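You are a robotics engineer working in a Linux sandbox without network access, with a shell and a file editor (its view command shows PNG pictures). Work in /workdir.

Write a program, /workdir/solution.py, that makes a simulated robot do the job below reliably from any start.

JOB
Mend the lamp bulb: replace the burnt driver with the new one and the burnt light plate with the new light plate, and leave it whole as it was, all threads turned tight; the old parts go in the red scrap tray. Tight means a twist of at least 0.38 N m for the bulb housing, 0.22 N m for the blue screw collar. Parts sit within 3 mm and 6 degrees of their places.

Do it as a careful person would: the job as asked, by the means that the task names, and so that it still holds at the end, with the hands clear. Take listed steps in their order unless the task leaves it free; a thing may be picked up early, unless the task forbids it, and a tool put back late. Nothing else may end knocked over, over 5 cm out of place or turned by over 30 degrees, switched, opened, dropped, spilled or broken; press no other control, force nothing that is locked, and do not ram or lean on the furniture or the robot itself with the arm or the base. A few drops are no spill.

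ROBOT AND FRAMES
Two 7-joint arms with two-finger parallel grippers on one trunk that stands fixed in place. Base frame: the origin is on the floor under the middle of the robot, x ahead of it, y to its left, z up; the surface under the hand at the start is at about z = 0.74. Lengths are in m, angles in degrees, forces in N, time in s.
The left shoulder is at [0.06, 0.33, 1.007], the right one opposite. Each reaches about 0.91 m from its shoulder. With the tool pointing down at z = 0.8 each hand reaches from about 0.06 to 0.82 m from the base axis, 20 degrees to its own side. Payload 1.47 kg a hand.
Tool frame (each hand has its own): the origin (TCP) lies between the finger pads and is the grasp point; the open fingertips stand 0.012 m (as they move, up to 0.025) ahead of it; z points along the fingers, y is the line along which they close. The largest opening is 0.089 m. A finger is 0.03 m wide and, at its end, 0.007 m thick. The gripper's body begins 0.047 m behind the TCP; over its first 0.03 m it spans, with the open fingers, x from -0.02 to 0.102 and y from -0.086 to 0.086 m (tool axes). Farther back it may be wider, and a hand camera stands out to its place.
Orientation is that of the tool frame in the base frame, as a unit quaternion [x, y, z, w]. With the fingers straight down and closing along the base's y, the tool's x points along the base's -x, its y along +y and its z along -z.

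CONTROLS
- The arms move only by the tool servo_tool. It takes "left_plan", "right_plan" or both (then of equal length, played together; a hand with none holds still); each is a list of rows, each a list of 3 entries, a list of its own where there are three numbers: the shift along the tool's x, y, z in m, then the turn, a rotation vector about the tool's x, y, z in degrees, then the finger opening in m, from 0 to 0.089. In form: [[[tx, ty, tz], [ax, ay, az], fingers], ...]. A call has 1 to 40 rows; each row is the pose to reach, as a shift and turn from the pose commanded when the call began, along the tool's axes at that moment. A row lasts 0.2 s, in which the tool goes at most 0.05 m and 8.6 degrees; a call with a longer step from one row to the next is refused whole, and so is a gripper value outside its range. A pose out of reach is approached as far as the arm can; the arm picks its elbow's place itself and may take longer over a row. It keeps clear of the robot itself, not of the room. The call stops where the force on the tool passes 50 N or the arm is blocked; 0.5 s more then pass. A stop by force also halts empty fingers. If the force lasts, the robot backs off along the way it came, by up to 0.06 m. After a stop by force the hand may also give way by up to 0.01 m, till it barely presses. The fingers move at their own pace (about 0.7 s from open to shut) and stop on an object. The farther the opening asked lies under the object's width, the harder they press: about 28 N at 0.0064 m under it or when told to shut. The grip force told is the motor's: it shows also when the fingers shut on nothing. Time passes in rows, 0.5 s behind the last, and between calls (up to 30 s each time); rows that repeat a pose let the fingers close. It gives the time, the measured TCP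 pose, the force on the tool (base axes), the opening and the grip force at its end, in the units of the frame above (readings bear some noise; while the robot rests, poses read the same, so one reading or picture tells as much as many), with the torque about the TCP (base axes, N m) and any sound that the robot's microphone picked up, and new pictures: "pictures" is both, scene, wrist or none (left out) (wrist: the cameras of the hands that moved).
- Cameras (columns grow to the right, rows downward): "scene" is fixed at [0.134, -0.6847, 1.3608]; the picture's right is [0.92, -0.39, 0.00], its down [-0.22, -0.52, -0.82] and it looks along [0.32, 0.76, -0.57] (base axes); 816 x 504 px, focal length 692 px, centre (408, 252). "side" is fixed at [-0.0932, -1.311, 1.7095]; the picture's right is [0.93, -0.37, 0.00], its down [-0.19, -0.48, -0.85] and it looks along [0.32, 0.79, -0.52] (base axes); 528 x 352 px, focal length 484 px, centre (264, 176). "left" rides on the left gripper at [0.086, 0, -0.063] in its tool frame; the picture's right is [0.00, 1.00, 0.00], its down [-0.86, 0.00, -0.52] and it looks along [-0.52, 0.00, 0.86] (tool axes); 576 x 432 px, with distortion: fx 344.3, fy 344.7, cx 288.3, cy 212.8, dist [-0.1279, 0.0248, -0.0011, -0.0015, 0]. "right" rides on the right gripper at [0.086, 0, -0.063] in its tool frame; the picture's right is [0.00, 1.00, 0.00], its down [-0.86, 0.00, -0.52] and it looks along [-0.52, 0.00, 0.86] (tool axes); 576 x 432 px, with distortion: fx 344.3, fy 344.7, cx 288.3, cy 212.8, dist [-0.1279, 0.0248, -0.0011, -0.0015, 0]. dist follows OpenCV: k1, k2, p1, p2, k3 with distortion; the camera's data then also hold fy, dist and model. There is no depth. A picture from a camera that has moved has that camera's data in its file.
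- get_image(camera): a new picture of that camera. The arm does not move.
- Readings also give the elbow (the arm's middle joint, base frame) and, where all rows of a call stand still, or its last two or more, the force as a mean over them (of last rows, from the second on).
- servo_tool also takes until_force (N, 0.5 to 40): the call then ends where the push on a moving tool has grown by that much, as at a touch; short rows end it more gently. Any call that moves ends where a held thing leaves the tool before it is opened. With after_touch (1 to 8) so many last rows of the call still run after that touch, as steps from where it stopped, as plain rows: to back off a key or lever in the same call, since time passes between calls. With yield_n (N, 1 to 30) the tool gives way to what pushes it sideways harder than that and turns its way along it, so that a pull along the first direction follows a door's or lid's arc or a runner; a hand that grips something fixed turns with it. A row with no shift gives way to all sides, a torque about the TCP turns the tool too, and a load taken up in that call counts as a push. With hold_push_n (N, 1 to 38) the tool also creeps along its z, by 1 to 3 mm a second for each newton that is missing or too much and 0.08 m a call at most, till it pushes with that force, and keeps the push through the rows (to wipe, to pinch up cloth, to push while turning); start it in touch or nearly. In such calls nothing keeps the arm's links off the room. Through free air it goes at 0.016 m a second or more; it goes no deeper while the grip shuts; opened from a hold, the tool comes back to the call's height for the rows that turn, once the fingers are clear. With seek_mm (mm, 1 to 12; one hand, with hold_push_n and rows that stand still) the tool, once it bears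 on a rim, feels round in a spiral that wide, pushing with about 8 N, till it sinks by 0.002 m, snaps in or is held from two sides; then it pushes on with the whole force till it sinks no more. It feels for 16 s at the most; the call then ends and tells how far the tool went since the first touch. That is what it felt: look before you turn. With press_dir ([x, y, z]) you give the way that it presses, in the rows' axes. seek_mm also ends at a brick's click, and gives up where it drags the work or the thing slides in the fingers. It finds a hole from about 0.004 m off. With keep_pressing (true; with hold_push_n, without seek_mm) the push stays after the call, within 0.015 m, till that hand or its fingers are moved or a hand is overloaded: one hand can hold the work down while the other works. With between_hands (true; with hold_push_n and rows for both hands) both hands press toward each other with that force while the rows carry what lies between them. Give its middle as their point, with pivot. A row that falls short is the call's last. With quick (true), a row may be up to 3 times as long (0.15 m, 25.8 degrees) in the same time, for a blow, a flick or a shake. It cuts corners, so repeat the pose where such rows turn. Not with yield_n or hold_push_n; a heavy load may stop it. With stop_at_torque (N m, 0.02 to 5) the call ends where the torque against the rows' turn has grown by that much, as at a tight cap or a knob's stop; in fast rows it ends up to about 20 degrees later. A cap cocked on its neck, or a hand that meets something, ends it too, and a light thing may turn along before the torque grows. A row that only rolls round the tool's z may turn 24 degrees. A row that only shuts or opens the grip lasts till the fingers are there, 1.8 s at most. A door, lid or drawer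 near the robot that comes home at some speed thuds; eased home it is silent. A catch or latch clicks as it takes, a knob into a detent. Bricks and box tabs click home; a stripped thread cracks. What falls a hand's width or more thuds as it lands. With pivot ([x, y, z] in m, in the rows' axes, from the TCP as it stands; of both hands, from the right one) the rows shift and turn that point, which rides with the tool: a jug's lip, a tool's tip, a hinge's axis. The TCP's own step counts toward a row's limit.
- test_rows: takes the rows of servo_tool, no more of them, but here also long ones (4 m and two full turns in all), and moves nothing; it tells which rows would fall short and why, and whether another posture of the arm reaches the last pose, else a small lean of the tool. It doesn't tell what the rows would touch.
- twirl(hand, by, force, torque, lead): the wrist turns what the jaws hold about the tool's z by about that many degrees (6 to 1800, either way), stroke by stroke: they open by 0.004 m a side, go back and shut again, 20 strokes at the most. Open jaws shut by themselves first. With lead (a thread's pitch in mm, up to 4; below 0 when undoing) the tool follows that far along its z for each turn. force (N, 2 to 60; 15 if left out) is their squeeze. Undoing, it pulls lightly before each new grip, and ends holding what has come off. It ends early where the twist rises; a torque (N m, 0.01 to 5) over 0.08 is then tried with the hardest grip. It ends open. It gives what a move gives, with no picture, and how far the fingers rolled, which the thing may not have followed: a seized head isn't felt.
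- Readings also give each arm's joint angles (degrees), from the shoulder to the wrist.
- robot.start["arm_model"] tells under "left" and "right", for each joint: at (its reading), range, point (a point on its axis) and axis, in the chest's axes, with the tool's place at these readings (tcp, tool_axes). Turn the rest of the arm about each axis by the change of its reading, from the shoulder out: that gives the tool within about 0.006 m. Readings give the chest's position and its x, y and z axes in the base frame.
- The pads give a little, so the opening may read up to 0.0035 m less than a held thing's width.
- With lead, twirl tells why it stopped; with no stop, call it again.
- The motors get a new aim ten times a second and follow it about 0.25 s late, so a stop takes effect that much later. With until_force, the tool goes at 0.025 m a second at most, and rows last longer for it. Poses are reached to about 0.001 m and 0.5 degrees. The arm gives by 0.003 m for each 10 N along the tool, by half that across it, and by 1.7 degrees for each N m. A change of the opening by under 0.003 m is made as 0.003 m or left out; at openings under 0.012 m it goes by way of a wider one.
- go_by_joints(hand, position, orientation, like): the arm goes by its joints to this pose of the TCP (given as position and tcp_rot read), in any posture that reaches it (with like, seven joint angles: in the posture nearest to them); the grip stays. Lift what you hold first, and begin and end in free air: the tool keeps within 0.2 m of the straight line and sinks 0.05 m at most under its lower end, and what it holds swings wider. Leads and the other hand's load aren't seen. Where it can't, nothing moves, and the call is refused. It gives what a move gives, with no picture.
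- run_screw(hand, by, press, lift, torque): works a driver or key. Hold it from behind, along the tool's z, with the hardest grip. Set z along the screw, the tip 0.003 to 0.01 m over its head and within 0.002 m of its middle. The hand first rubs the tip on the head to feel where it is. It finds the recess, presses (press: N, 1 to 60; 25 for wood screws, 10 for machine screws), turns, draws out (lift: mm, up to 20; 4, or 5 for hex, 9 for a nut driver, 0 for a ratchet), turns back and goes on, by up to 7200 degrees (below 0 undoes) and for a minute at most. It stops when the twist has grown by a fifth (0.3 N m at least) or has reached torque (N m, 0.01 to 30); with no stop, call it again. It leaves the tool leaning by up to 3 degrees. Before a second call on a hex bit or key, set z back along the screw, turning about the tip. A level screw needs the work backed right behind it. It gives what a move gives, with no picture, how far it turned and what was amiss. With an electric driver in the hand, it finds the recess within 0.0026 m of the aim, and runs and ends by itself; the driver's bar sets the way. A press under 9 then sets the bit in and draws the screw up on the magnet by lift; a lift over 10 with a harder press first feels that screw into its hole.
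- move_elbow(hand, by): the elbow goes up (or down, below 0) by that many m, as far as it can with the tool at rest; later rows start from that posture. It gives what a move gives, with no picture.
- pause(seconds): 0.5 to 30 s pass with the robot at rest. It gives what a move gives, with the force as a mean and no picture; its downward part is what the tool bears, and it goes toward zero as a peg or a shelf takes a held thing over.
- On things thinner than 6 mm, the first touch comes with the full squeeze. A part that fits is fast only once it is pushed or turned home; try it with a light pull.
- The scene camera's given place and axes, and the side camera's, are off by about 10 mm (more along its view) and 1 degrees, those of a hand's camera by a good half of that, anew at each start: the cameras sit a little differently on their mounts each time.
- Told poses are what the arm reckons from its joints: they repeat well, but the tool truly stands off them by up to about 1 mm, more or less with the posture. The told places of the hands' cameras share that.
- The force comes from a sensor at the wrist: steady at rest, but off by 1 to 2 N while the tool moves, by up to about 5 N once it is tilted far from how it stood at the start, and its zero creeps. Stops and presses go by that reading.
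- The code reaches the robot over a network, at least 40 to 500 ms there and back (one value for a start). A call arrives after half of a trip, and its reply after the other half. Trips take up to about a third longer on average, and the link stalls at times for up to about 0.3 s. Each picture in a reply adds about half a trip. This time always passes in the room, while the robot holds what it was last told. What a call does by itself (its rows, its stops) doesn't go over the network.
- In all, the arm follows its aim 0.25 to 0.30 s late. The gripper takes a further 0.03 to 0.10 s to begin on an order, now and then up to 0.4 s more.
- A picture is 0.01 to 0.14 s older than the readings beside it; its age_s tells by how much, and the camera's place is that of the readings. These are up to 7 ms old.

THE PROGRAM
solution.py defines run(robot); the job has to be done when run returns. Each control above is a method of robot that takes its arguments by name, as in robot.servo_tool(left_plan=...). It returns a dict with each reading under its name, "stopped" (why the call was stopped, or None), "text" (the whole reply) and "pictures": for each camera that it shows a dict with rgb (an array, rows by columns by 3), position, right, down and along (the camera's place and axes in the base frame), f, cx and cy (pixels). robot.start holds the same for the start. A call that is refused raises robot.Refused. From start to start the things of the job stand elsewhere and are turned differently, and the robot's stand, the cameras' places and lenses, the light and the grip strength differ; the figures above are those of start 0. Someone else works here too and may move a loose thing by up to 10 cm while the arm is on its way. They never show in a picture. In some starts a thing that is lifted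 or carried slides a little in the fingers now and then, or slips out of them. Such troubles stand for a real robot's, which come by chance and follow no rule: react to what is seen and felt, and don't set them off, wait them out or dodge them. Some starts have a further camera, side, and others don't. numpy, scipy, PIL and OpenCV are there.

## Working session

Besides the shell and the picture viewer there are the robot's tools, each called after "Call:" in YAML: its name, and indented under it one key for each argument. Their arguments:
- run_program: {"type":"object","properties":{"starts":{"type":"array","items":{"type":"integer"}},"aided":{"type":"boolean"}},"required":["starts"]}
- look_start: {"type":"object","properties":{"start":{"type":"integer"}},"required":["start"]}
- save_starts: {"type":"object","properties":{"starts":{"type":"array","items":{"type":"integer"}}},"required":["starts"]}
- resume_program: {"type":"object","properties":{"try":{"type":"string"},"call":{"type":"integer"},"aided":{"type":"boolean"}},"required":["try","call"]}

Start 0 reads:
time_s: 0.0
left_position: [0.4481, 0.1124, 1.0353]
left_tcp_rot: [0.001, 1.0, 0.0, 0.0]
left_contact_force: [0.0, 0.1, -0.1]
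left_wrist_torque: [-0.01, 0.0, 0.0]
left_opening: 0.0888
left_finger_force: 0.0
left_joint angles: [27.3, -6.6, 1.9, 112.9, 0.2, 73.7, -151.0]
left_elbow: [0.0761, 0.3199, 1.3038]
right_position: [0.4144, -0.3365, 1.0837]
right_tcp_rot: [-0.001, 1.0, 0.0, 0.0]
right_contact_force: [-0.1, 0.0, -0.1]
right_wrist_torque: [0.0, -0.01, 0.0]
right_opening: 0.0888
right_finger_force: 0.1
right_joint angles: [-64.7, -38.7, 44.3, 119.6, 25.9, 90.3, 152.7]
right_elbow: [0.0271, -0.1748, 1.2591]
chest position: [-0.0002, 0.0001, 1.0069]
chest axes: [[1.0, 0.0004, 0.0], [-0.0004, 1.0, 0.0], [0.0, 0.0, 1.0]]
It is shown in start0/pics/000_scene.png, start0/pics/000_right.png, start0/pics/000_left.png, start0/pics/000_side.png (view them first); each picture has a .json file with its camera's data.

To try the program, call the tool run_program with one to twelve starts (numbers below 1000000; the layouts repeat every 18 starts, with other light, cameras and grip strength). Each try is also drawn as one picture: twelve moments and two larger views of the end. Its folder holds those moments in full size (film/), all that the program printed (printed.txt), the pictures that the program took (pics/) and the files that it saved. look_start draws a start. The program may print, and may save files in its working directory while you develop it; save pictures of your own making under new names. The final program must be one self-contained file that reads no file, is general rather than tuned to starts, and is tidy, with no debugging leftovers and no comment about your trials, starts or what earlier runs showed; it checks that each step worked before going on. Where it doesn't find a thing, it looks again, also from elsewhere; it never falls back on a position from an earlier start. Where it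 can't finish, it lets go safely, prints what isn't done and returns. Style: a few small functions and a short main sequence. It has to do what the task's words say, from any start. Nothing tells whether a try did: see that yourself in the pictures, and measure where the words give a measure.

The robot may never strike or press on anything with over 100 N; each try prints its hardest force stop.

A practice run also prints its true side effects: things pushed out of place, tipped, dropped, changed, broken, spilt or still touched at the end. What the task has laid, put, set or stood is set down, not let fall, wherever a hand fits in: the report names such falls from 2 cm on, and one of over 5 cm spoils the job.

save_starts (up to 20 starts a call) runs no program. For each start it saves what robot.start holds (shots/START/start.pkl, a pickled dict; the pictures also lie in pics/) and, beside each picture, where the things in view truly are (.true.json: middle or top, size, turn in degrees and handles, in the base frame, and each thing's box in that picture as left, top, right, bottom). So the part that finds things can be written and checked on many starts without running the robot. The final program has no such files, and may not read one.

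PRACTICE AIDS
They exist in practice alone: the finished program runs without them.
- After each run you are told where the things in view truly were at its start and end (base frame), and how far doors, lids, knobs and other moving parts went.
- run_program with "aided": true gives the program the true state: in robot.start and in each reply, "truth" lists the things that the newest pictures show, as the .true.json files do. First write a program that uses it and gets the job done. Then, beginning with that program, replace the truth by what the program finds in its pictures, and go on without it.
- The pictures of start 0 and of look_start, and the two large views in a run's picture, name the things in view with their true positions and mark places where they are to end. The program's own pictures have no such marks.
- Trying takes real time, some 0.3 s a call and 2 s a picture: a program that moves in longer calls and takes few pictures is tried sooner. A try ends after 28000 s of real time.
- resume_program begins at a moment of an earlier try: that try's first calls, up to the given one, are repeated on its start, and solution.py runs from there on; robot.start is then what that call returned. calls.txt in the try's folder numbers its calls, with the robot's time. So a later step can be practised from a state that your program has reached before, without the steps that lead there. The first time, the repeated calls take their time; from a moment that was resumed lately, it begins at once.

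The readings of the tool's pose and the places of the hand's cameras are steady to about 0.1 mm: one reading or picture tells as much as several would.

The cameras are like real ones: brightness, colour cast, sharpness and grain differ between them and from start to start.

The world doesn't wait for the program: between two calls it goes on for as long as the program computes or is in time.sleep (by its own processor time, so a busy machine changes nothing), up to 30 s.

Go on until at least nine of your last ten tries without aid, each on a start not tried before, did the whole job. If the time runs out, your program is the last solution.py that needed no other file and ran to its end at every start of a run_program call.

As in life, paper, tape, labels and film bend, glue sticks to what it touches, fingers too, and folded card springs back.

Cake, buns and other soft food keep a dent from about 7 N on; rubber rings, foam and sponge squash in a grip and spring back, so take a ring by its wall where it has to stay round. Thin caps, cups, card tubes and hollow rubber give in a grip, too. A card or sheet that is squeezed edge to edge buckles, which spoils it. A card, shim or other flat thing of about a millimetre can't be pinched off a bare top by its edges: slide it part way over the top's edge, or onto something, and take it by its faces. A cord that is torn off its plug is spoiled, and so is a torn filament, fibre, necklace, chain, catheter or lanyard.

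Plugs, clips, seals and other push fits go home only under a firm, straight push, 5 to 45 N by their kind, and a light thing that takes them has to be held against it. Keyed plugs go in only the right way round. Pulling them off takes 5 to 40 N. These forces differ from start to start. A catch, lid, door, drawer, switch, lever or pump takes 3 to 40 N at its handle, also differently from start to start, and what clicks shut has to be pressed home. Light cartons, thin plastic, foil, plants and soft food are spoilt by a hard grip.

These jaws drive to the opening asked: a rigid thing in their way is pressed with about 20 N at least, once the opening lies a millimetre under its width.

```bash
cd /workdir; ls -laR . | head -60; for f in start0/pics/*.json; do echo $f; cat $f; echo; done; nproc; python3 -V; pip list 2>/dev/null
```

```text
.:
total 16
drwxr-xr-x  4 agent agent 4096 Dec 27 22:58 .
drwxr-xr-x 22 root  root  4096 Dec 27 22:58 ..
drwxr-xr-x  2 agent agent 4096 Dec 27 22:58 pics
drwxr-xr-x  3 agent agent 4096 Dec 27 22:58 start0

./pics:
total 8
drwxr-xr-x 2 agent agent 4096 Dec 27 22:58 .
drwxr-xr-x 4 agent agent 4096 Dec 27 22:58 ..

./start0:
total 12
drwxr-xr-x 3 agent agent 4096 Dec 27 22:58 .
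drwxr-xr-x 4 agent agent 4096 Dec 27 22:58 ..
drwxr-xr-x 2 agent agent 4096 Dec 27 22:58 pics

./start0/pics:
total 1420
drwxr-xr-x 2 agent agent   4096 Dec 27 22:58 .
drwxr-xr-x 3 agent agent   4096 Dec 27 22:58 ..
-rw-r--r-- 1 agent agent    271 Jan  1  1970 000_left.json
-rw-r--r-- 1 agent agent 348323 Jan  1  1970 000_left.png
-rw-r--r-- 1 agent agent    277 Jan  1  1970 000_right.json
-rw-r--r-- 1 agent agent 287208 Jan  1  1970 000_right.png
-rw-r--r-- 1 agent agent    198 Jan  1  1970 000_scene.json
-rw-r--r-- 1 agent agent 519819 Jan  1  1970 000_scene.png
-rw-r--r-- 1 agent agent    199 Jan  1  1970 000_side.json
-rw-r--r-- 1 agent agent 263498 Jan  1  1970 000_side.png
start0/pics/000_left.json
{"position": [0.3619, 0.1126, 1.0986], "right": [0.003, 1.0, -0.0], "down": [0.856, -0.0026, 0.5169], "along": [0.5169, -0.0016, -0.856], "f": 344.3, "cx": 288.3, "cy": 212.8, "fy": 344.7, "dist": [-0.1279, 0.0248, -0.0011, -0.0015, 0], "model": "radial", "age_s": 0.024}
start0/pics/000_right.json
{"position": [0.3284, -0.3364, 1.1473], "right": [0.0004, 1.0, 0.0002], "down": [0.8554, -0.0004, 0.5178], "along": [0.5178, -0.0001, -0.8554], "f": 344.3, "cx": 288.3, "cy": 212.8, "fy": 344.7, "dist": [-0.1279, 0.0248, -0.0011, -0.0015, 0], "model": "radial", "age_s": 0.014}
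start0/pics/000_scene.json
{"position": [0.134, -0.6847, 1.3608], "right": [0.9198, -0.3925, 0.0], "down": [-0.2236, -0.5239, -0.8219], "along": [0.3226, 0.7559, -0.5696], "f": 692.4, "cx": 408.0, "cy": 252.0, "age_s": 0.073}
start0/pics/000_side.json
{"position": [-0.0932, -1.311, 1.7095], "right": [0.9277, -0.3734, 0.0], "down": [-0.1945, -0.4831, -0.8537], "along": [0.3188, 0.7919, -0.5208], "f": 483.6, "cx": 264.0, "cy": 176.0, "age_s": 0.093}
2
Python 3.13.15
```

View /workdir/start0/pics/000_scene.png

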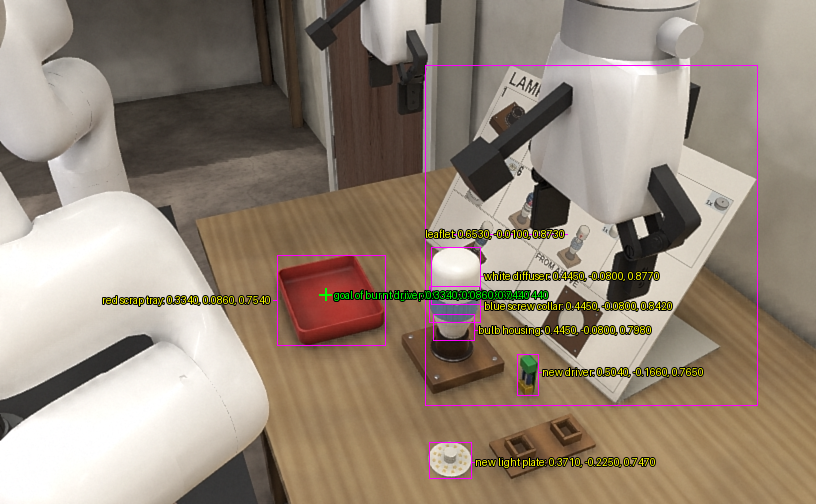

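View /workdir/start0/pics/000_right.png

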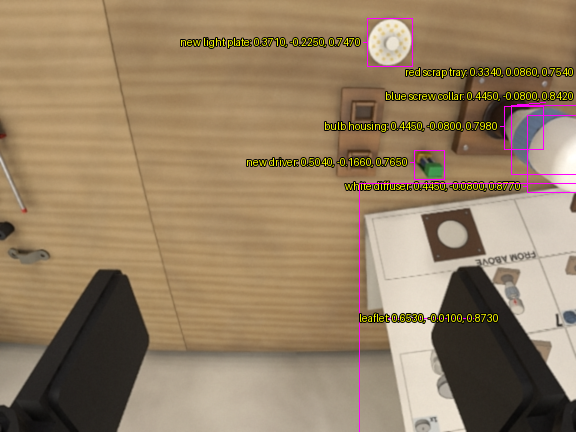

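View /workdir/start0/pics/000_left.png

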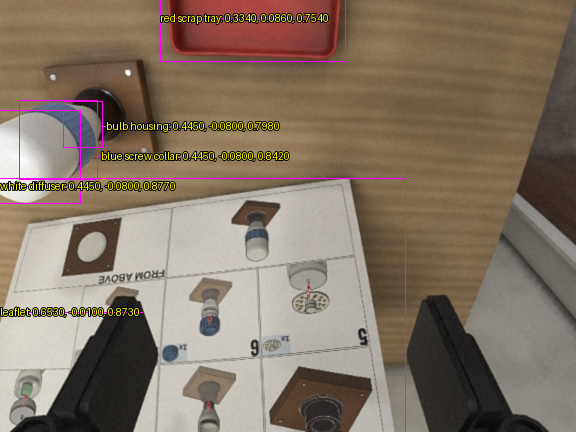

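View /workdir/start0/pics/000_side.png

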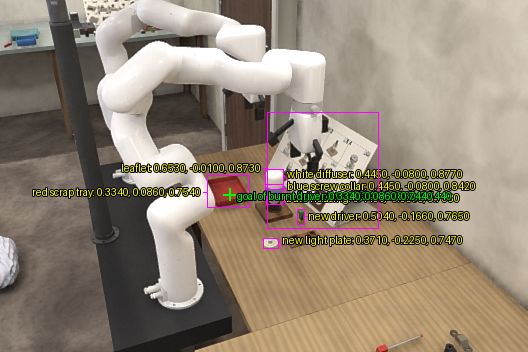

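Call:
save_starts:
  starts: [0,1,2,3,4,5,6,7,8,9,10,11,12,13,14,15,16,17]

```text
shots/0: start.pkl, pics/000_scene.true.json, pics/000_right.true.json, pics/000_left.true.json, pics/000_side.true.json
shots/1: start.pkl, pics/000_scene.true.json, pics/000_right.true.json, pics/000_left.true.json, pics/000_side.true.json
shots/2: start.pkl, pics/000_scene.true.json, pics/000_right.true.json, pics/000_left.true.json, pics/000_side.true.json
shots/3: start.pkl, pics/000_scene.true.json, pics/000_right.true.json, pics/000_left.true.json, pics/000_side.true.json
shots/4: start.pkl, pics/000_scene.true.json, pics/000_right.true.json, pics/000_left.true.json, pics/000_side.true.json
shots/5: start.pkl, pics/000_scene.true.json, pics/000_right.true.json, pics/000_left.true.json, pics/000_side.true.json
shots/6: start.pkl, pics/000_scene.true.json, pics/000_right.true.json, pics/000_left.true.json, pics/000_side.true.json
shots/7: start.pkl, pics/000_scene.true.json, pics/000_right.true.json, pics/000_left.true.json, pics/000_side.true.json
shots/8: start.pkl, pics/000_scene.true.json, pics/000_right.true.json, pics/000_left.true.json, pics/000_side.true.json
shots/9: start.pkl, pics/000_scene.true.json, pics/000_right.true.json, pics/000_left.true.json, pics/000_side.true.json
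shots/10: start.pkl, pics/000_scene.true.json, pics/000_right.true.json, pics/000_left.true.json, pics/000_side.true.json
shots/11: start.pkl, pics/000_scene.true.json, pics/000_right.true.json, pics/000_left.true.json, pics/000_side.true.json
shots/12: start.pkl, pics/000_scene.true.json, pics/000_right.true.json, pics/000_left.true.json, pics/000_side.true.json
shots/13: start.pkl, pics/000_scene.true.json, pics/000_right.true.json, pics/000_left.true.json, pics/000_side.true.json
shots/14: start.pkl, pics/000_scene.true.json, pics/000_right.true.json, pics/000_left.true.json, pics/000_side.true.json
shots/15: start.pkl, pics/000_scene.true.json, pics/000_right.true.json, pics/000_left.true.json, pics/000_side.true.json
shots/16: start.pkl, pics/000_scene.true.json, pics/000_right.true.json, pics/000_left.true.json, pics/000_side.true.json
shots/17: start.pkl, pics/000_scene.true.json, pics/000_right.true.json, pics/000_left.true.json, pics/000_side.true.json
```

```bash
cd /workdir; ls shots/0 shots/0/pics; cat shots/0/pics/000_scene.true.json; echo; python3 -c "
import pickle
s=pickle.load(open('shots/0/start.pkl','rb'))
for k,v in s.items():
    if k!='pictures': print(k, v)
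for k,v in s['pictures'].items(): print(k, {a:(b if a!='rgb' else b.shape) for a,b in v.items()})
"; python3 -c "
import numpy, scipy, cv2, PIL; print(numpy.__version__, scipy.__version__, cv2.__version__, PIL.__version__)
import matplotlib"
```

```text
shots/0:
pics
start.pkl

shots/0/pics:
000_left.json
000_left.png
000_left.true.json
000_right.json
000_right.png
000_right.true.json
000_scene.json
000_scene.png
000_scene.true.json
000_side.json
000_side.png
000_side.true.json
{"time_s": 0.0, "things": [{"name": "new driver", "centre": [0.504, -0.166, 0.765], "size": [0.018, 0.014, 0.05], "yaw": -88.0, "tilt": 0, "foot_top_z": [0.74, 0.79], "box": [517, 354, 538, 395]}, {"name": "new light plate", "centre": [0.371, -0.225, 0.747], "size": [0.047, 0.045, 0.014], "yaw": -137.0, "tilt": 0, "foot_top_z": [0.74, 0.754], "box": [429, 442, 471, 478]}, {"name": "bulb housing", "centre": [0.445, -0.08, 0.798], "size": [0.052, 0.052, 0.072], "yaw": -90.0, "tilt": 0, "foot_top_z": [0.762, 0.834], "box": [433, 314, 474, 340]}, {"name": "blue screw collar", "centre": [0.445, -0.08, 0.842], "size": [0.059, 0.058, 0.033], "yaw": -90.0, "tilt": 0, "foot_top_z": [0.826, 0.859], "box": [429, 286, 480, 322]}, {"name": "white diffuser", "centre": [0.445, -0.08, 0.877], "size": [0.058, 0.057, 0.048], "yaw": -90.0, "tilt": 0, "foot_top_z": [0.853, 0.901], "box": [431, 247, 480, 304]}, {"name": "bulb scrap", "top": [0.334, 0.086, 0.744], "size": [0.144, 0.114], "yaw": -93.0}, {"name": "red scrap tray", "centre": [0.334, 0.086, 0.754], "size": [0.15, 0.12, 0.028], "yaw": -93.0, "tilt": 0, "foot_top_z": [0.74, 0.768], "box": [277, 255, 385, 345]}, {"name": "leaflet", "centre": [0.653, -0.01, 0.873], "size": [0.42, 0.193, 0.265], "yaw": -81.0, "tilt": 0, "foot_top_z": [0.74, 1.005], "box": [425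, 65, 757, 405]}]}
stopped None
text time_s: 0.0
left_position: [0.4481, 0.1124, 1.0353]
left_tcp_rot: [0.001, 1.0, 0.0, 0.0]
left_contact_force: [0.0, 0.1, -0.1]
left_wrist_torque: [-0.01, 0.0, 0.0]
left_opening: 0.0888
left_finger_force: 0.0
left_joint angles: [27.3, -6.6, 1.9, 112.9, 0.2, 73.7, -151.0]
left_elbow: [0.0761, 0.3199, 1.3038]
right_position: [0.4144, -0.3365, 1.0837]
right_tcp_rot: [-0.001, 1.0, 0.0, 0.0]
right_contact_force: [-0.1, 0.0, -0.1]
right_wrist_torque: [0.0, -0.01, 0.0]
right_opening: 0.0888
right_finger_force: 0.1
right_joint angles: [-64.7, -38.7, 44.3, 119.6, 25.9, 90.3, 152.7]
right_elbow: [0.0271, -0.1748, 1.2591]
chest position: [-0.0002, 0.0001, 1.0069]
chest axes: [[1.0, 0.0004, 0.0], [-0.0004, 1.0, 0.0], [0.0, 0.0, 1.0]]
time_s 0.0
left_position [0.4481, 0.1124, 1.0353]
left_tcp_rot [0.001, 1.0, 0.0, 0.0]
left_contact_force [0.0, 0.1, -0.1]
left_wrist_torque [-0.01, 0.0, 0.0]
left_opening 0.0888
left_finger_force 0.0
left_joint angles [27.3, -6.6, 1.9, 112.9, 0.2, 73.7, -151.0]
left_elbow [0.0761, 0.3199, 1.3038]
right_position [0.4144, -0.3365, 1.0837]
right_tcp_rot [-0.001, 1.0, 0.0, 0.0]
right_contact_force [-0.1, 0.0, -0.1]
right_wrist_torque [0.0, -0.01, 0.0]
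right_opening 0.0888
right_finger_force 0.1
right_joint angles [-64.7, -38.7, 44.3, 119.6, 25.9, 90.3, 152.7]
right_elbow [0.0271, -0.1748, 1.2591]
chest position [-0.0002, 0.0001, 1.0069]
chest axes [[1.0, 0.0004, 0.0], [-0.0004, 1.0, 0.0], [0.0, 0.0, 1.0]]
arm_model {'left': {'at': [27.27, -6.58, 1.91, 112.9, 0.23, 73.69, -150.98], 'range': [[-175.0, 175.0], [-116.0, 118.0], [-175.0, 175.0], [-3.0, 181.0], [-175.0, 175.0], [-95.0, 178.0], [-175.0, 175.0]], 'point': [[0.06, 0.33, 0.0], [0.06, 0.33, 0.0], [0.0301, 0.3454, 0.2911], [0.0757, 0.32, 0.2971], [0.3818, 0.1492, 0.2752], [0.3818, 0.1492, 0.2752], [0.4482, 0.1123, 0.1782]], 'axis': [[0.0, 0.0, -1.0], [0.4581, 0.8889, 0.0], [0.1019, -0.0525, -0.9934], [0.4873, 0.8732, 0.0038], [-0.8386, 0.4667, 0.281], [0.4863, 0.8738, -0.0001], [0.0002, 0.0, 1.0]], 'slides': [False, False, False, False, False, False, False], 'tcp': [0.4481, 0.1123, 0.0284], 'tool_axes': [[-1.0, 0.0014, 0.0002], [0.0014, 1.0, 0.0], [-0.0002, 0.0, -1.0]]}, 'right': {'at': [-64.65, -38.73, 44.25, 119.56, 25.9, 90.26, 152.66], 'range': [[-175.0, 175.0], [-116.0, 118.0], [-175.0, 175.0], [-3.0, 181.0], [-175.0, 175.0], [-95.0, 178.0], [-175.0, 175.0]], 'point': [[0.06, -0.33, 0.0], [0.06, -0.33, 0.0], [-0.0185, -0.1644, 0.2286], [0.0272, -0.1752, 0.2521], [0.3468, -0.3019, 0.3235], [0.3468, -0.3019, 0.3235], [0.4144, -0.3367, 0.2265]], 'axis': [[0.0, 0.0, 1.0], [0.9037, 0.4281, 0.0], [-0.2678, 0.5654, 0.7802], [0.4142, 0.7986, -0.4366], [0.8888, -0.4583, 0.0049], [0.4583, 0.8888, 0.0003], [0.0004, 0.0002, -1.0]], 'slides': [False, False, False, False, False, False, False], 'tcp': [0.4145, -0.3367, 0.0767], 'tool_axes': [[-1.0, -0.0011, -0.0004], [-0.0011, 1.0, 0.0002], [0.0004, 0.0002, -1.0]]}}
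scene {'position': array([ 0.134 , -0.6847,  1.3608]), 'right': array([ 0.9198, -0.3925,  0.    ]), 'down': array([-0.2236, -0.5239, -0.8219]), 'along': array([ 0.3226,  0.7559, -0.5696]), 'f': 692.4, 'cx': 408.0, 'cy': 252.0, 'age_s': 0.073, 'rgb': (504, 816, 3)}
right {'position': array([ 0.3284, -0.3364,  1.1473]), 'right': array([4.e-04, 1.e+00, 2.e-04]), 'down': array([ 8.554e-01, -4.000e-04,  5.178e-01]), 'along': array([ 5.178e-01, -1.000e-04, -8.554e-01]), 'f': 344.3, 'cx': 288.3, 'cy': 212.8, 'fy': 344.7, 'dist': array([-0.1279,  0.0248, -0.0011, -0.0015,  0.    ]), 'model': 'radial', 'age_s': 0.014, 'rgb': (432, 576, 3)}
left {'position': array([0.3619, 0.1126, 1.0986]), 'right': array([ 0.003,  1.   , -0.   ]), 'down': array([ 0.856 , -0.0026,  0.5169]), 'along': array([ 0.5169, -0.0016, -0.856 ]), 'f': 344.3, 'cx': 288.3, 'cy': 212.8, 'fy': 344.7, 'dist': array([-0.1279,  0.0248, -0.0011, -0.0015,  0.    ]), 'model': 'radial', 'age_s': 0.024, 'rgb': (432, 576, 3)}
side {'position': array([-0.0932, -1.311 ,  1.7095]), 'right': array([ 0.9277, -0.3734,  0.    ]), 'down': array([-0.1945, -0.4831, -0.8537]), 'along': array([ 0.3188,  0.7919, -0.5208]), 'f': 483.6, 'cx': 264.0, 'cy': 176.0, 'age_s': 0.093, 'rgb': (352, 528, 3)}
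2.3.5 1.16.1 4.12.0 12.3.0Traceback (most recent call last):
  File "<string>", line 3, in <module>
    import matplotlib
ModuleNotFoundError: No module named 'matplotlib'
```

```bash
cd /workdir; mkdir -p tmp; cat > tmp/mont.py <<'E'
import sys, cv2, numpy as np
def mont(files, out, cols=3, scale=1.0, labels=True):
    ims=[]
    for f in files:
        im=cv2.imread(f) if isinstance(f,str) else f
        if im is None: continue
        im=cv2.resize(im,None,fx=scale,fy=scale,interpolation=cv2.INTER_AREA if scale<1 else cv2.INTER_CUBIC)
        if labels and isinstance(f,str): cv2.putText(im,f[-34:],(3,14),0,0.45,(0,255,255),1)
        ims.append(im)
    h=max(i.shape[0] for i in ims); w=max(i.shape[1] for i in ims)
    rows=(len(ims)+cols-1)//cols
    M=np.zeros((rows*h,cols*w,3),np.uint8)
    for k,i in enumerate(ims):
        M[k//cols*h:k//cols*h+i.shape[0],k%cols*w:k%cols*w+i.shape[1]]=i
    cv2.imwrite(out,M)
if __name__=='__main__':
    mont(sys.argv[4:],sys.argv[1],int(sys.argv[2]),float(sys.argv[3]))
E
python3 tmp/mont.py tmp/a.png 3 0.8 $(for i in 0 1 2 3 4 5 6 7 8; do echo shots/$i/pics/000_scene.png; done)
python3 tmp/mont.py tmp/b.png 3 0.8 $(for i in 9 10 11 12 13 14 15 16 17; do echo shots/$i/pics/000_scene.png; done)
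python3 - <<'E'
import json,pickle,glob
for i in range(18):
    s=pickle.load(open(f'shots/{i}/start.pkl','rb'))
    print(i,s['left_position'],s['left_tcp_rot'],s['right_position'],s['right_tcp_rot'],s['chest position'],list(s['pictures']), s['pictures']['scene']['position'])
    th={}
    for f in glob.glob(f'shots/{i}/pics/*.true.json'):
        for t in json.load(open(f))['things']: th[t['name']]=t
    for n,t in sorted(th.items()):
        print('    ',n,t.get('centre',t.get('top')),t['size'],t['yaw'],t.get('tilt'),t.get('foot_top_z'))
E
```

```text
0 [0.4481, 0.1124, 1.0353] [0.001, 1.0, 0.0, 0.0] [0.4144, -0.3365, 1.0837] [-0.001, 1.0, 0.0, 0.0] [-0.0002, 0.0001, 1.0069] ['scene', 'right', 'left', 'side'] [ 0.134  -0.6847  1.3608]
     blue screw collar [0.445, -0.08, 0.842] [0.059, 0.058, 0.033] -90.0 0 [0.826, 0.859]
     bulb housing [0.445, -0.08, 0.798] [0.052, 0.052, 0.072] -90.0 0 [0.762, 0.834]
     bulb scrap [0.334, 0.086, 0.744] [0.144, 0.114] -93.0 None None
     leaflet [0.653, -0.01, 0.873] [0.42, 0.193, 0.265] -81.0 0 [0.74, 1.005]
     new driver [0.504, -0.166, 0.765] [0.018, 0.014, 0.05] -88.0 0 [0.74, 0.79]
     new light plate [0.371, -0.225, 0.747] [0.047, 0.045, 0.014] -137.0 0 [0.74, 0.754]
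     red scrap tray [0.334, 0.086, 0.754] [0.15, 0.12, 0.028] -93.0 0 [0.74, 0.768]
     white diffuser [0.445, -0.08, 0.877] [0.058, 0.057, 0.048] -90.0 0 [0.853, 0.901]
1 [0.4129, 0.208, 1.0335] [0.001, 1.0, 0.001, -0.001] [0.3596, -0.1556, 1.1011] [0.0, 1.0, 0.0, 0.0] [0.0001, 0.0002, 1.007] ['scene', 'right', 'left', 'side'] [ 0.2978 -0.5293  1.4589]
     blue screw collar [0.645, 0.07, 0.842] [0.059, 0.058, 0.033] -90.0 0 [0.826, 0.859]
     bulb housing [0.645, 0.07, 0.798] [0.052, 0.052, 0.072] -90.0 0 [0.762, 0.834]
     bulb scrap [0.524, 0.248, 0.744] [0.144, 0.114] -112.0 None None
     new driver [0.467, 0.024, 0.765] [0.018, 0.014, 0.05] -158.0 0 [0.74, 0.79]
     new light plate [0.669, -0.201, 0.747] [0.047, 0.045, 0.014] -87.0 0 [0.74, 0.754]
     red scrap tray [0.524, 0.248, 0.754] [0.15, 0.12, 0.028] -112.0 0 [0.74, 0.768]
     white diffuser [0.645, 0.07, 0.877] [0.058, 0.057, 0.048] -90.0 0 [0.853, 0.901]
2 [0.4265, 0.1796, 1.0445] [0.0, 1.0, -0.001, 0.0] [0.3884, -0.2521, 1.0892] [-0.003, 1.0, -0.001, 0.001] [0.0, 0.0, 1.0068] ['scene', 'right', 'left', 'side'] [0.847  0.3824 1.5823]
     blue screw collar [0.545, -0.03, 0.842] [0.059, 0.058, 0.033] -90.0 0 [0.826, 0.859]
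     bulb housing [0.545, -0.03, 0.798] [0.052, 0.052, 0.072] -90.0 0 [0.762, 0.834]
     bulb scrap [0.608, 0.239, 0.744] [0.144, 0.114] -91.0 None None
     new driver [0.44, -0.205, 0.765] [0.018, 0.014, 0.05] 116.0 0 [0.74, 0.79]
     new light plate [0.614, -0.293, 0.747] [0.047, 0.045, 0.014] 22.0 0 [0.74, 0.754]
     red scrap tray [0.608, 0.239, 0.754] [0.15, 0.12, 0.028] -91.0 0 [0.74, 0.768]
     white diffuser [0.545, -0.03, 0.877] [0.058, 0.057, 0.048] -90.0 0 [0.853, 0.901]
3 [0.3785, 0.1028, 1.0672] [-0.002, 1.0, -0.002, 0.0] [0.4034, -0.2258, 1.0838] [-0.002, 1.0, 0.0, 0.0] [0.0, -0.0, 1.007] ['scene', 'right', 'left', 'side'] [0.6287 0.8764 1.788 ]
     blue screw collar [0.495, -0.03, 0.842] [0.059, 0.058, 0.033] -90.0 0 [0.826, 0.859]
     bulb housing [0.495, -0.03, 0.798] [0.052, 0.052, 0.072] -90.0 0 [0.762, 0.834]
     bulb scrap [0.491, 0.236, 0.744] [0.144, 0.114] -103.0 None None
     new driver [0.563, -0.116, 0.765] [0.018, 0.014, 0.05] 44.0 0 [0.74, 0.79]
     new light plate [0.419, -0.155, 0.747] [0.047, 0.045, 0.014] 141.0 0 [0.74, 0.754]
     red scrap tray [0.491, 0.236, 0.754] [0.15, 0.12, 0.028] -103.0 0 [0.74, 0.768]
     white diffuser [0.495, -0.03, 0.877] [0.058, 0.057, 0.048] -90.0 0 [0.853, 0.901]
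4 [0.4091, 0.2177, 1.069] [-0.001, 1.0, -0.001, 0.001] [0.3779, -0.0991, 1.0937] [-0.001, 1.0, 0.0, 0.0] [-0.0, -0.0, 1.0072] ['scene', 'right', 'left', 'side'] [ 0.0468 -0.7068  1.5798]
     blue screw collar [0.645, 0.07, 0.842] [0.059, 0.058, 0.033] -90.0 0 [0.826, 0.859]
     bulb housing [0.645, 0.07, 0.798] [0.052, 0.052, 0.072] -90.0 0 [0.762, 0.834]
     bulb scrap [0.559, 0.242, 0.744] [0.144, 0.114] -88.0 None None
     new driver [0.637, -0.21, 0.765] [0.018, 0.014, 0.05] 44.0 0 [0.74, 0.79]
     new light plate [0.761, 0.078, 0.747] [0.047, 0.045, 0.014] 148.0 0 [0.74, 0.754]
     red scrap tray [0.559, 0.242, 0.754] [0.15, 0.12, 0.028] -88.0 0 [0.74, 0.768]
     white diffuser [0.645, 0.07, 0.877] [0.058, 0.057, 0.048] -90.0 0 [0.853, 0.901]
5 [0.4424, 0.1346, 1.0211] [-0.001, 1.0, 0.0, -0.001] [0.4274, -0.1776, 1.0355] [-0.001, 1.0, 0.0, 0.0] [0.0001, 0.0, 1.0072] ['scene', 'right', 'left', 'side'] [ 0.684  -0.4368  1.4954]
     blue screw collar [0.445, -0.03, 0.842] [0.059, 0.058, 0.033] -90.0 0 [0.826, 0.859]
     bulb housing [0.445, -0.03, 0.798] [0.052, 0.052, 0.072] -90.0 0 [0.762, 0.834]
     bulb scrap [0.486, 0.259, 0.744] [0.144, 0.114] -57.0 None None
     leaflet [0.702, -0.024, 0.873] [0.42, 0.193, 0.265] -93.0 0 [0.74, 1.005]
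     new driver [0.389, -0.235, 0.747] [0.018, 0.014, 0.05] -71.0 90 [0.74, 0.754]
     new light plate [0.494, 0.057, 0.747] [0.047, 0.045, 0.014] -33.0 0 [0.74, 0.754]
     red scrap tray [0.486, 0.259, 0.754] [0.15, 0.12, 0.028] -57.0 0 [0.74, 0.768]
     white diffuser [0.445, -0.03, 0.877] [0.058, 0.057, 0.048] -90.0 0 [0.853, 0.901]
6 [0.5401, 0.3194, 1.0172] [0.0, 1.0, 0.0, 0.0] [0.361, -0.1514, 1.1174] [0.0, 1.0, 0.0, 0.0] [0.0, -0.0002, 1.0071] ['scene', 'right', 'left', 'side'] [ 0.3295 -0.487   1.5161]
     blue screw collar [0.645, 0.07, 0.842] [0.059, 0.058, 0.033] -90.0 0 [0.826, 0.859]
     bulb housing [0.645, 0.07, 0.798] [0.052, 0.052, 0.072] -90.0 0 [0.762, 0.834]
     bulb scrap [0.722, 0.222, 0.744] [0.144, 0.114] -54.0 None None
     new driver [0.547, -0.11, 0.765] [0.018, 0.014, 0.05] -117.0 0 [0.74, 0.79]
     new light plate [0.523, -0.179, 0.747] [0.047, 0.045, 0.014] -50.0 0 [0.74, 0.754]
     red scrap tray [0.722, 0.222, 0.754] [0.15, 0.12, 0.028] -54.0 0 [0.74, 0.768]
     white diffuser [0.645, 0.07, 0.877] [0.058, 0.057, 0.048] -90.0 0 [0.853, 0.901]
7 [0.3793, 0.0954, 1.106] [0.0, 1.0, 0.0, 0.0] [0.4044, -0.2239, 1.0743] [-0.004, 1.0, -0.002, 0.001] [0.0001, 0.0, 1.007] ['scene', 'right', 'left', 'side'] [0.4584 0.6211 1.3778]
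     blue screw collar [0.545, -0.08, 0.842] [0.059, 0.058, 0.033] -90.0 0 [0.826, 0.859]
     bulb housing [0.545, -0.08, 0.798] [0.052, 0.052, 0.072] -90.0 0 [0.762, 0.834]
     bulb scrap [0.422, 0.136, 0.744] [0.144, 0.114] -111.0 None None
     new driver [0.642, -0.153, 0.765] [0.018, 0.014, 0.05] -9.0 0 [0.74, 0.79]
     new light plate [0.478, -0.284, 0.747] [0.047, 0.045, 0.014] -4.0 0 [0.74, 0.754]
     red scrap tray [0.422, 0.136, 0.754] [0.15, 0.12, 0.028] -111.0 0 [0.74, 0.768]
     white diffuser [0.545, -0.08, 0.877] [0.058, 0.057, 0.048] -90.0 0 [0.853, 0.901]
8 [0.3514, 0.1715, 1.1229] [-0.002, 1.0, 0.0, -0.001] [0.3751, -0.1131, 1.1191] [0.0, 1.0, 0.0, 0.0] [0.0002, 0.0001, 1.007] ['scene', 'right', 'left', 'side'] [0.3741 0.6924 1.3883]
     blue screw collar [0.595, 0.02, 0.842] [0.059, 0.058, 0.033] -90.0 0 [0.826, 0.859]
     bulb housing [0.595, 0.02, 0.798] [0.052, 0.052, 0.072] -90.0 0 [0.762, 0.834]
     bulb scrap [0.611, 0.228, 0.744] [0.144, 0.114] -112.0 None None
     new driver [0.504, -0.033, 0.765] [0.018, 0.014, 0.05] 89.0 0 [0.74, 0.79]
     new light plate [0.578, -0.236, 0.747] [0.047, 0.045, 0.014] 73.0 0 [0.74, 0.754]
     white diffuser [0.595, 0.02, 0.877] [0.058, 0.057, 0.048] -90.0 0 [0.853, 0.901]
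9 [0.4241, 0.1843, 1.0203] [0.0, 1.0, 0.0, 0.0] [0.3901, -0.2484, 1.0506] [-0.001, 1.0, 0.0, 0.0] [-0.0003, 0.0, 1.007] ['scene', 'right', 'left', 'side'] [0.4413 0.6911 1.3401]
     blue screw collar [0.545, -0.08, 0.842] [0.059, 0.058, 0.033] -90.0 0 [0.826, 0.859]
     bulb housing [0.545, -0.08, 0.798] [0.052, 0.052, 0.072] -90.0 0 [0.762, 0.834]
     bulb scrap [0.521, 0.152, 0.744] [0.144, 0.114] -114.0 None None
     new driver [0.516, 0.019, 0.765] [0.018, 0.014, 0.05] 122.0 0 [0.74, 0.79]
     new light plate [0.416, -0.13, 0.747] [0.047, 0.045, 0.014] -22.0 0 [0.74, 0.754]
     red scrap tray [0.521, 0.152, 0.754] [0.15, 0.12, 0.028] -114.0 0 [0.74, 0.768]
     white diffuser [0.545, -0.08, 0.877] [0.058, 0.057, 0.048] -90.0 0 [0.853, 0.901]
10 [0.3845, 0.0766, 1.1035] [-0.001, 1.0, 0.0, -0.001] [0.3737, -0.2731, 1.101] [0.0, 1.0, -0.001, 0.0] [0.0, -0.0001, 1.0071] ['scene', 'right', 'left', 'side'] [ 0.1628 -1.0135  1.6398]
     blue screw collar [0.495, -0.03, 0.842] [0.059, 0.058, 0.033] -90.0 0 [0.826, 0.859]
     bulb housing [0.495, -0.03, 0.798] [0.052, 0.052, 0.072] -90.0 0 [0.762, 0.834]
     bulb scrap [0.477, 0.146, 0.744] [0.144, 0.114] -59.0 None None
     new driver [0.299, -0.183, 0.765] [0.018, 0.014, 0.05] -92.0 0 [0.74, 0.79]
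     new light plate [0.571, -0.301, 0.747] [0.047, 0.045, 0.014] 133.0 0 [0.74, 0.754]
     red scrap tray [0.477, 0.146, 0.754] [0.15, 0.12, 0.028] -59.0 0 [0.74, 0.768]
     white diffuser [0.495, -0.03, 0.877] [0.058, 0.057, 0.048] -90.0 0 [0.853, 0.901]
11 [0.4345, 0.1591, 1.0639] [0.0, 1.0, 0.0, 0.0] [0.3499, -0.1763, 1.1222] [0.0, 1.0, 0.0, 0.0] [0.0002, -0.0, 1.0071] ['scene', 'right', 'left', 'side'] [ 0.2316 -0.5493  1.4553]
     blue screw collar [0.495, -0.08, 0.842] [0.059, 0.058, 0.033] -90.0 0 [0.826, 0.859]
     bulb housing [0.495, -0.08, 0.798] [0.052, 0.052, 0.072] -90.0 0 [0.762, 0.834]
     bulb scrap [0.406, 0.096, 0.744] [0.144, 0.114] -106.0 None None
     leaflet [0.701, 0.014, 0.873] [0.42, 0.193, 0.265] -88.0 0 [0.74, 1.005]
     new driver [0.557, 0.035, 0.765] [0.018, 0.014, 0.05] 39.0 0 [0.74, 0.79]
     new light plate [0.353, -0.132, 0.747] [0.047, 0.045, 0.014] 174.0 0 [0.74, 0.754]
     red scrap tray [0.406, 0.096, 0.754] [0.15, 0.12, 0.028] -106.0 0 [0.74, 0.768]
     white diffuser [0.495, -0.08, 0.877] [0.058, 0.057, 0.048] -90.0 0 [0.853, 0.901]
12 [0.4176, 0.1996, 1.0192] [0.0, 1.0, 0.0, -0.001] [0.3982, -0.2357, 1.0724] [-0.001, 1.0, 0.0, 0.001] [-0.0, -0.0001, 1.0071] ['scene', 'right', 'left', 'side'] [ 0.0536 -0.4289  1.5923]
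     blue screw collar [0.445, -0.03, 0.842] [0.059, 0.058, 0.033] -90.0 0 [0.826, 0.859]
     bulb housing [0.445, -0.03, 0.798] [0.052, 0.052, 0.072] -90.0 0 [0.762, 0.834]
     bulb scrap [0.392, 0.153, 0.744] [0.144, 0.114] -86.0 None None
     leaflet [0.693, 0.035, 0.873] [0.42, 0.193, 0.265] -94.0 0 [0.74, 1.005]
     new driver [0.544, -0.133, 0.765] [0.018, 0.014, 0.05] -42.0 0 [0.74, 0.79]
     new light plate [0.269, -0.012, 0.747] [0.047, 0.045, 0.014] 59.0 0 [0.74, 0.754]
     red scrap tray [0.392, 0.153, 0.754] [0.15, 0.12, 0.028] -86.0 0 [0.74, 0.768]
     white diffuser [0.445, -0.03, 0.877] [0.058, 0.057, 0.048] -90.0 0 [0.853, 0.901]
13 [0.428, 0.1741, 1.0389] [-0.002, 1.0, -0.002, -0.001] [0.4178, -0.1987, 1.0889] [-0.001, 1.0, -0.001, 0.0] [0.0001, -0.0, 1.007] ['scene', 'right', 'left', 'side'] [0.254  0.661  1.4958]
     blue screw collar [0.645, 0.07, 0.842] [0.059, 0.058, 0.033] -90.0 0 [0.826, 0.859]
     bulb housing [0.645, 0.07, 0.798] [0.052, 0.052, 0.072] -90.0 0 [0.762, 0.834]
     bulb scrap [0.591, 0.253, 0.744] [0.144, 0.114] -98.0 None None
     new driver [0.651, -0.206, 0.765] [0.018, 0.014, 0.05] 15.0 0 [0.74, 0.79]
     new light plate [0.484, -0.098, 0.747] [0.047, 0.045, 0.014] 83.0 0 [0.74, 0.754]
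     red scrap tray [0.591, 0.253, 0.754] [0.15, 0.12, 0.028] -98.0 0 [0.74, 0.768]
     white diffuser [0.645, 0.07, 0.877] [0.058, 0.057, 0.048] -90.0 0 [0.853, 0.901]
14 [0.3904, 0.0344, 1.0998] [0.0, 1.0, 0.0, 0.0] [0.4096, -0.3662, 1.0642] [0.001, 1.0, 0.0, 0.0] [-0.0001, 0.0, 1.007] ['scene', 'right', 'left', 'side'] [0.1193 0.5572 1.332 ]
     blue screw collar [0.445, -0.13, 0.842] [0.059, 0.058, 0.033] -90.0 0 [0.826, 0.859]
     bulb housing [0.445, -0.13, 0.798] [0.052, 0.052, 0.072] -90.0 0 [0.762, 0.834]
     bulb scrap [0.337, 0.074, 0.744] [0.144, 0.114] -104.0 None None
     leaflet [0.636, -0.042, 0.873] [0.42, 0.193, 0.265] -103.0 0 [0.74, 1.005]
     new driver [0.347, -0.255, 0.765] [0.018, 0.014, 0.05] 48.0 0 [0.74, 0.79]
     new light plate [0.435, -0.233, 0.747] [0.047, 0.045, 0.014] 66.0 0 [0.74, 0.754]
     red scrap tray [0.337, 0.074, 0.754] [0.15, 0.12, 0.028] -104.0 0 [0.74, 0.768]
     white diffuser [0.445, -0.13, 0.877] [0.058, 0.057, 0.048] -90.0 0 [0.853, 0.901]
15 [0.375, 0.1132, 1.085] [0.0, 1.0, 0.0, 0.0] [0.4208, -0.1923, 1.0746] [0.0, 1.0, 0.0, 0.0] [-0.0, 0.0, 1.0071] ['scene', 'right', 'left', 'side'] [-0.0692 -0.4246  1.4524]
     blue screw collar [0.445, -0.03, 0.842] [0.059, 0.058, 0.033] -90.0 0 [0.826, 0.859]
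     bulb housing [0.445, -0.03, 0.798] [0.052, 0.052, 0.072] -90.0 0 [0.762, 0.834]
     bulb scrap [0.448, 0.171, 0.744] [0.144, 0.114] -69.0 None None
     leaflet [0.706, 0.104, 0.873] [0.42, 0.193, 0.265] -98.0 0 [0.74, 1.005]
     new driver [0.457, -0.138, 0.765] [0.018, 0.014, 0.05] 78.0 0 [0.74, 0.79]
     new light plate [0.357, -0.161, 0.747] [0.047, 0.045, 0.014] -146.0 0 [0.74, 0.754]
     red scrap tray [0.448, 0.171, 0.754] [0.15, 0.12, 0.028] -69.0 0 [0.74, 0.768]
     white diffuser [0.445, -0.03, 0.877] [0.058, 0.057, 0.048] -90.0 0 [0.853, 0.901]
16 [0.388, 0.0547, 1.093] [0.0, 1.0, 0.0, 0.001] [0.4842, -0.307, 1.0428] [-0.001, 1.0, 0.0, 0.0] [-0.0001, 0.0002, 1.007] ['scene', 'right', 'left', 'side'] [-0.2052 -1.2147  1.7215]
     blue screw collar [0.495, -0.08, 0.842] [0.059, 0.058, 0.033] -90.0 0 [0.826, 0.859]
     bulb housing [0.495, -0.08, 0.798] [0.052, 0.052, 0.072] -90.0 0 [0.762, 0.834]
     bulb scrap [0.406, 0.173, 0.744] [0.144, 0.114] -95.0 None None
     leaflet [0.728, -0.012, 0.873] [0.42, 0.193, 0.265] -85.0 0 [0.74, 1.005]
     new driver [0.565, -0.186, 0.765] [0.018, 0.014, 0.05] 180.0 0 [0.74, 0.79]
     new light plate [0.344, -0.201, 0.747] [0.047, 0.045, 0.014] -1.0 0 [0.74, 0.754]
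     red scrap tray [0.406, 0.173, 0.754] [0.15, 0.12, 0.028] -95.0 0 [0.74, 0.768]
     white diffuser [0.495, -0.08, 0.877] [0.058, 0.057, 0.048] -90.0 0 [0.853, 0.901]
17 [0.3637, 0.1457, 1.0984] [0.0, 1.0, 0.0, 0.0] [0.4219, -0.1904, 1.0191] [0.001, 1.0, 0.0, 0.0] [-0.0001, -0.0002, 1.0071] ['scene', 'right', 'left', 'side'] [ 0.6318 -0.6018  1.5375]
     blue screw collar [0.495, -0.08, 0.842] [0.059, 0.058, 0.033] -90.0 0 [0.826, 0.859]
     bulb housing [0.495, -0.08, 0.798] [0.052, 0.052, 0.072] -90.0 0 [0.762, 0.834]
     bulb scrap [0.47, 0.195, 0.744] [0.144, 0.114] -52.0 None None
     leaflet [0.783, -0.166, 0.873] [0.42, 0.193, 0.265] -93.0 0 [0.74, 1.005]
     new driver [0.343, -0.203, 0.765] [0.018, 0.014, 0.05] -123.0 0 [0.74, 0.79]
     new light plate [0.547, 0.031, 0.747] [0.047, 0.045, 0.014] 160.0 0 [0.74, 0.754]
     red scrap tray [0.47, 0.195, 0.754] [0.15, 0.12, 0.028] -52.0 0 [0.74, 0.768]
     white diffuser [0.495, -0.08, 0.877] [0.058, 0.057, 0.048] -90.0 0 [0.853, 0.901]
```

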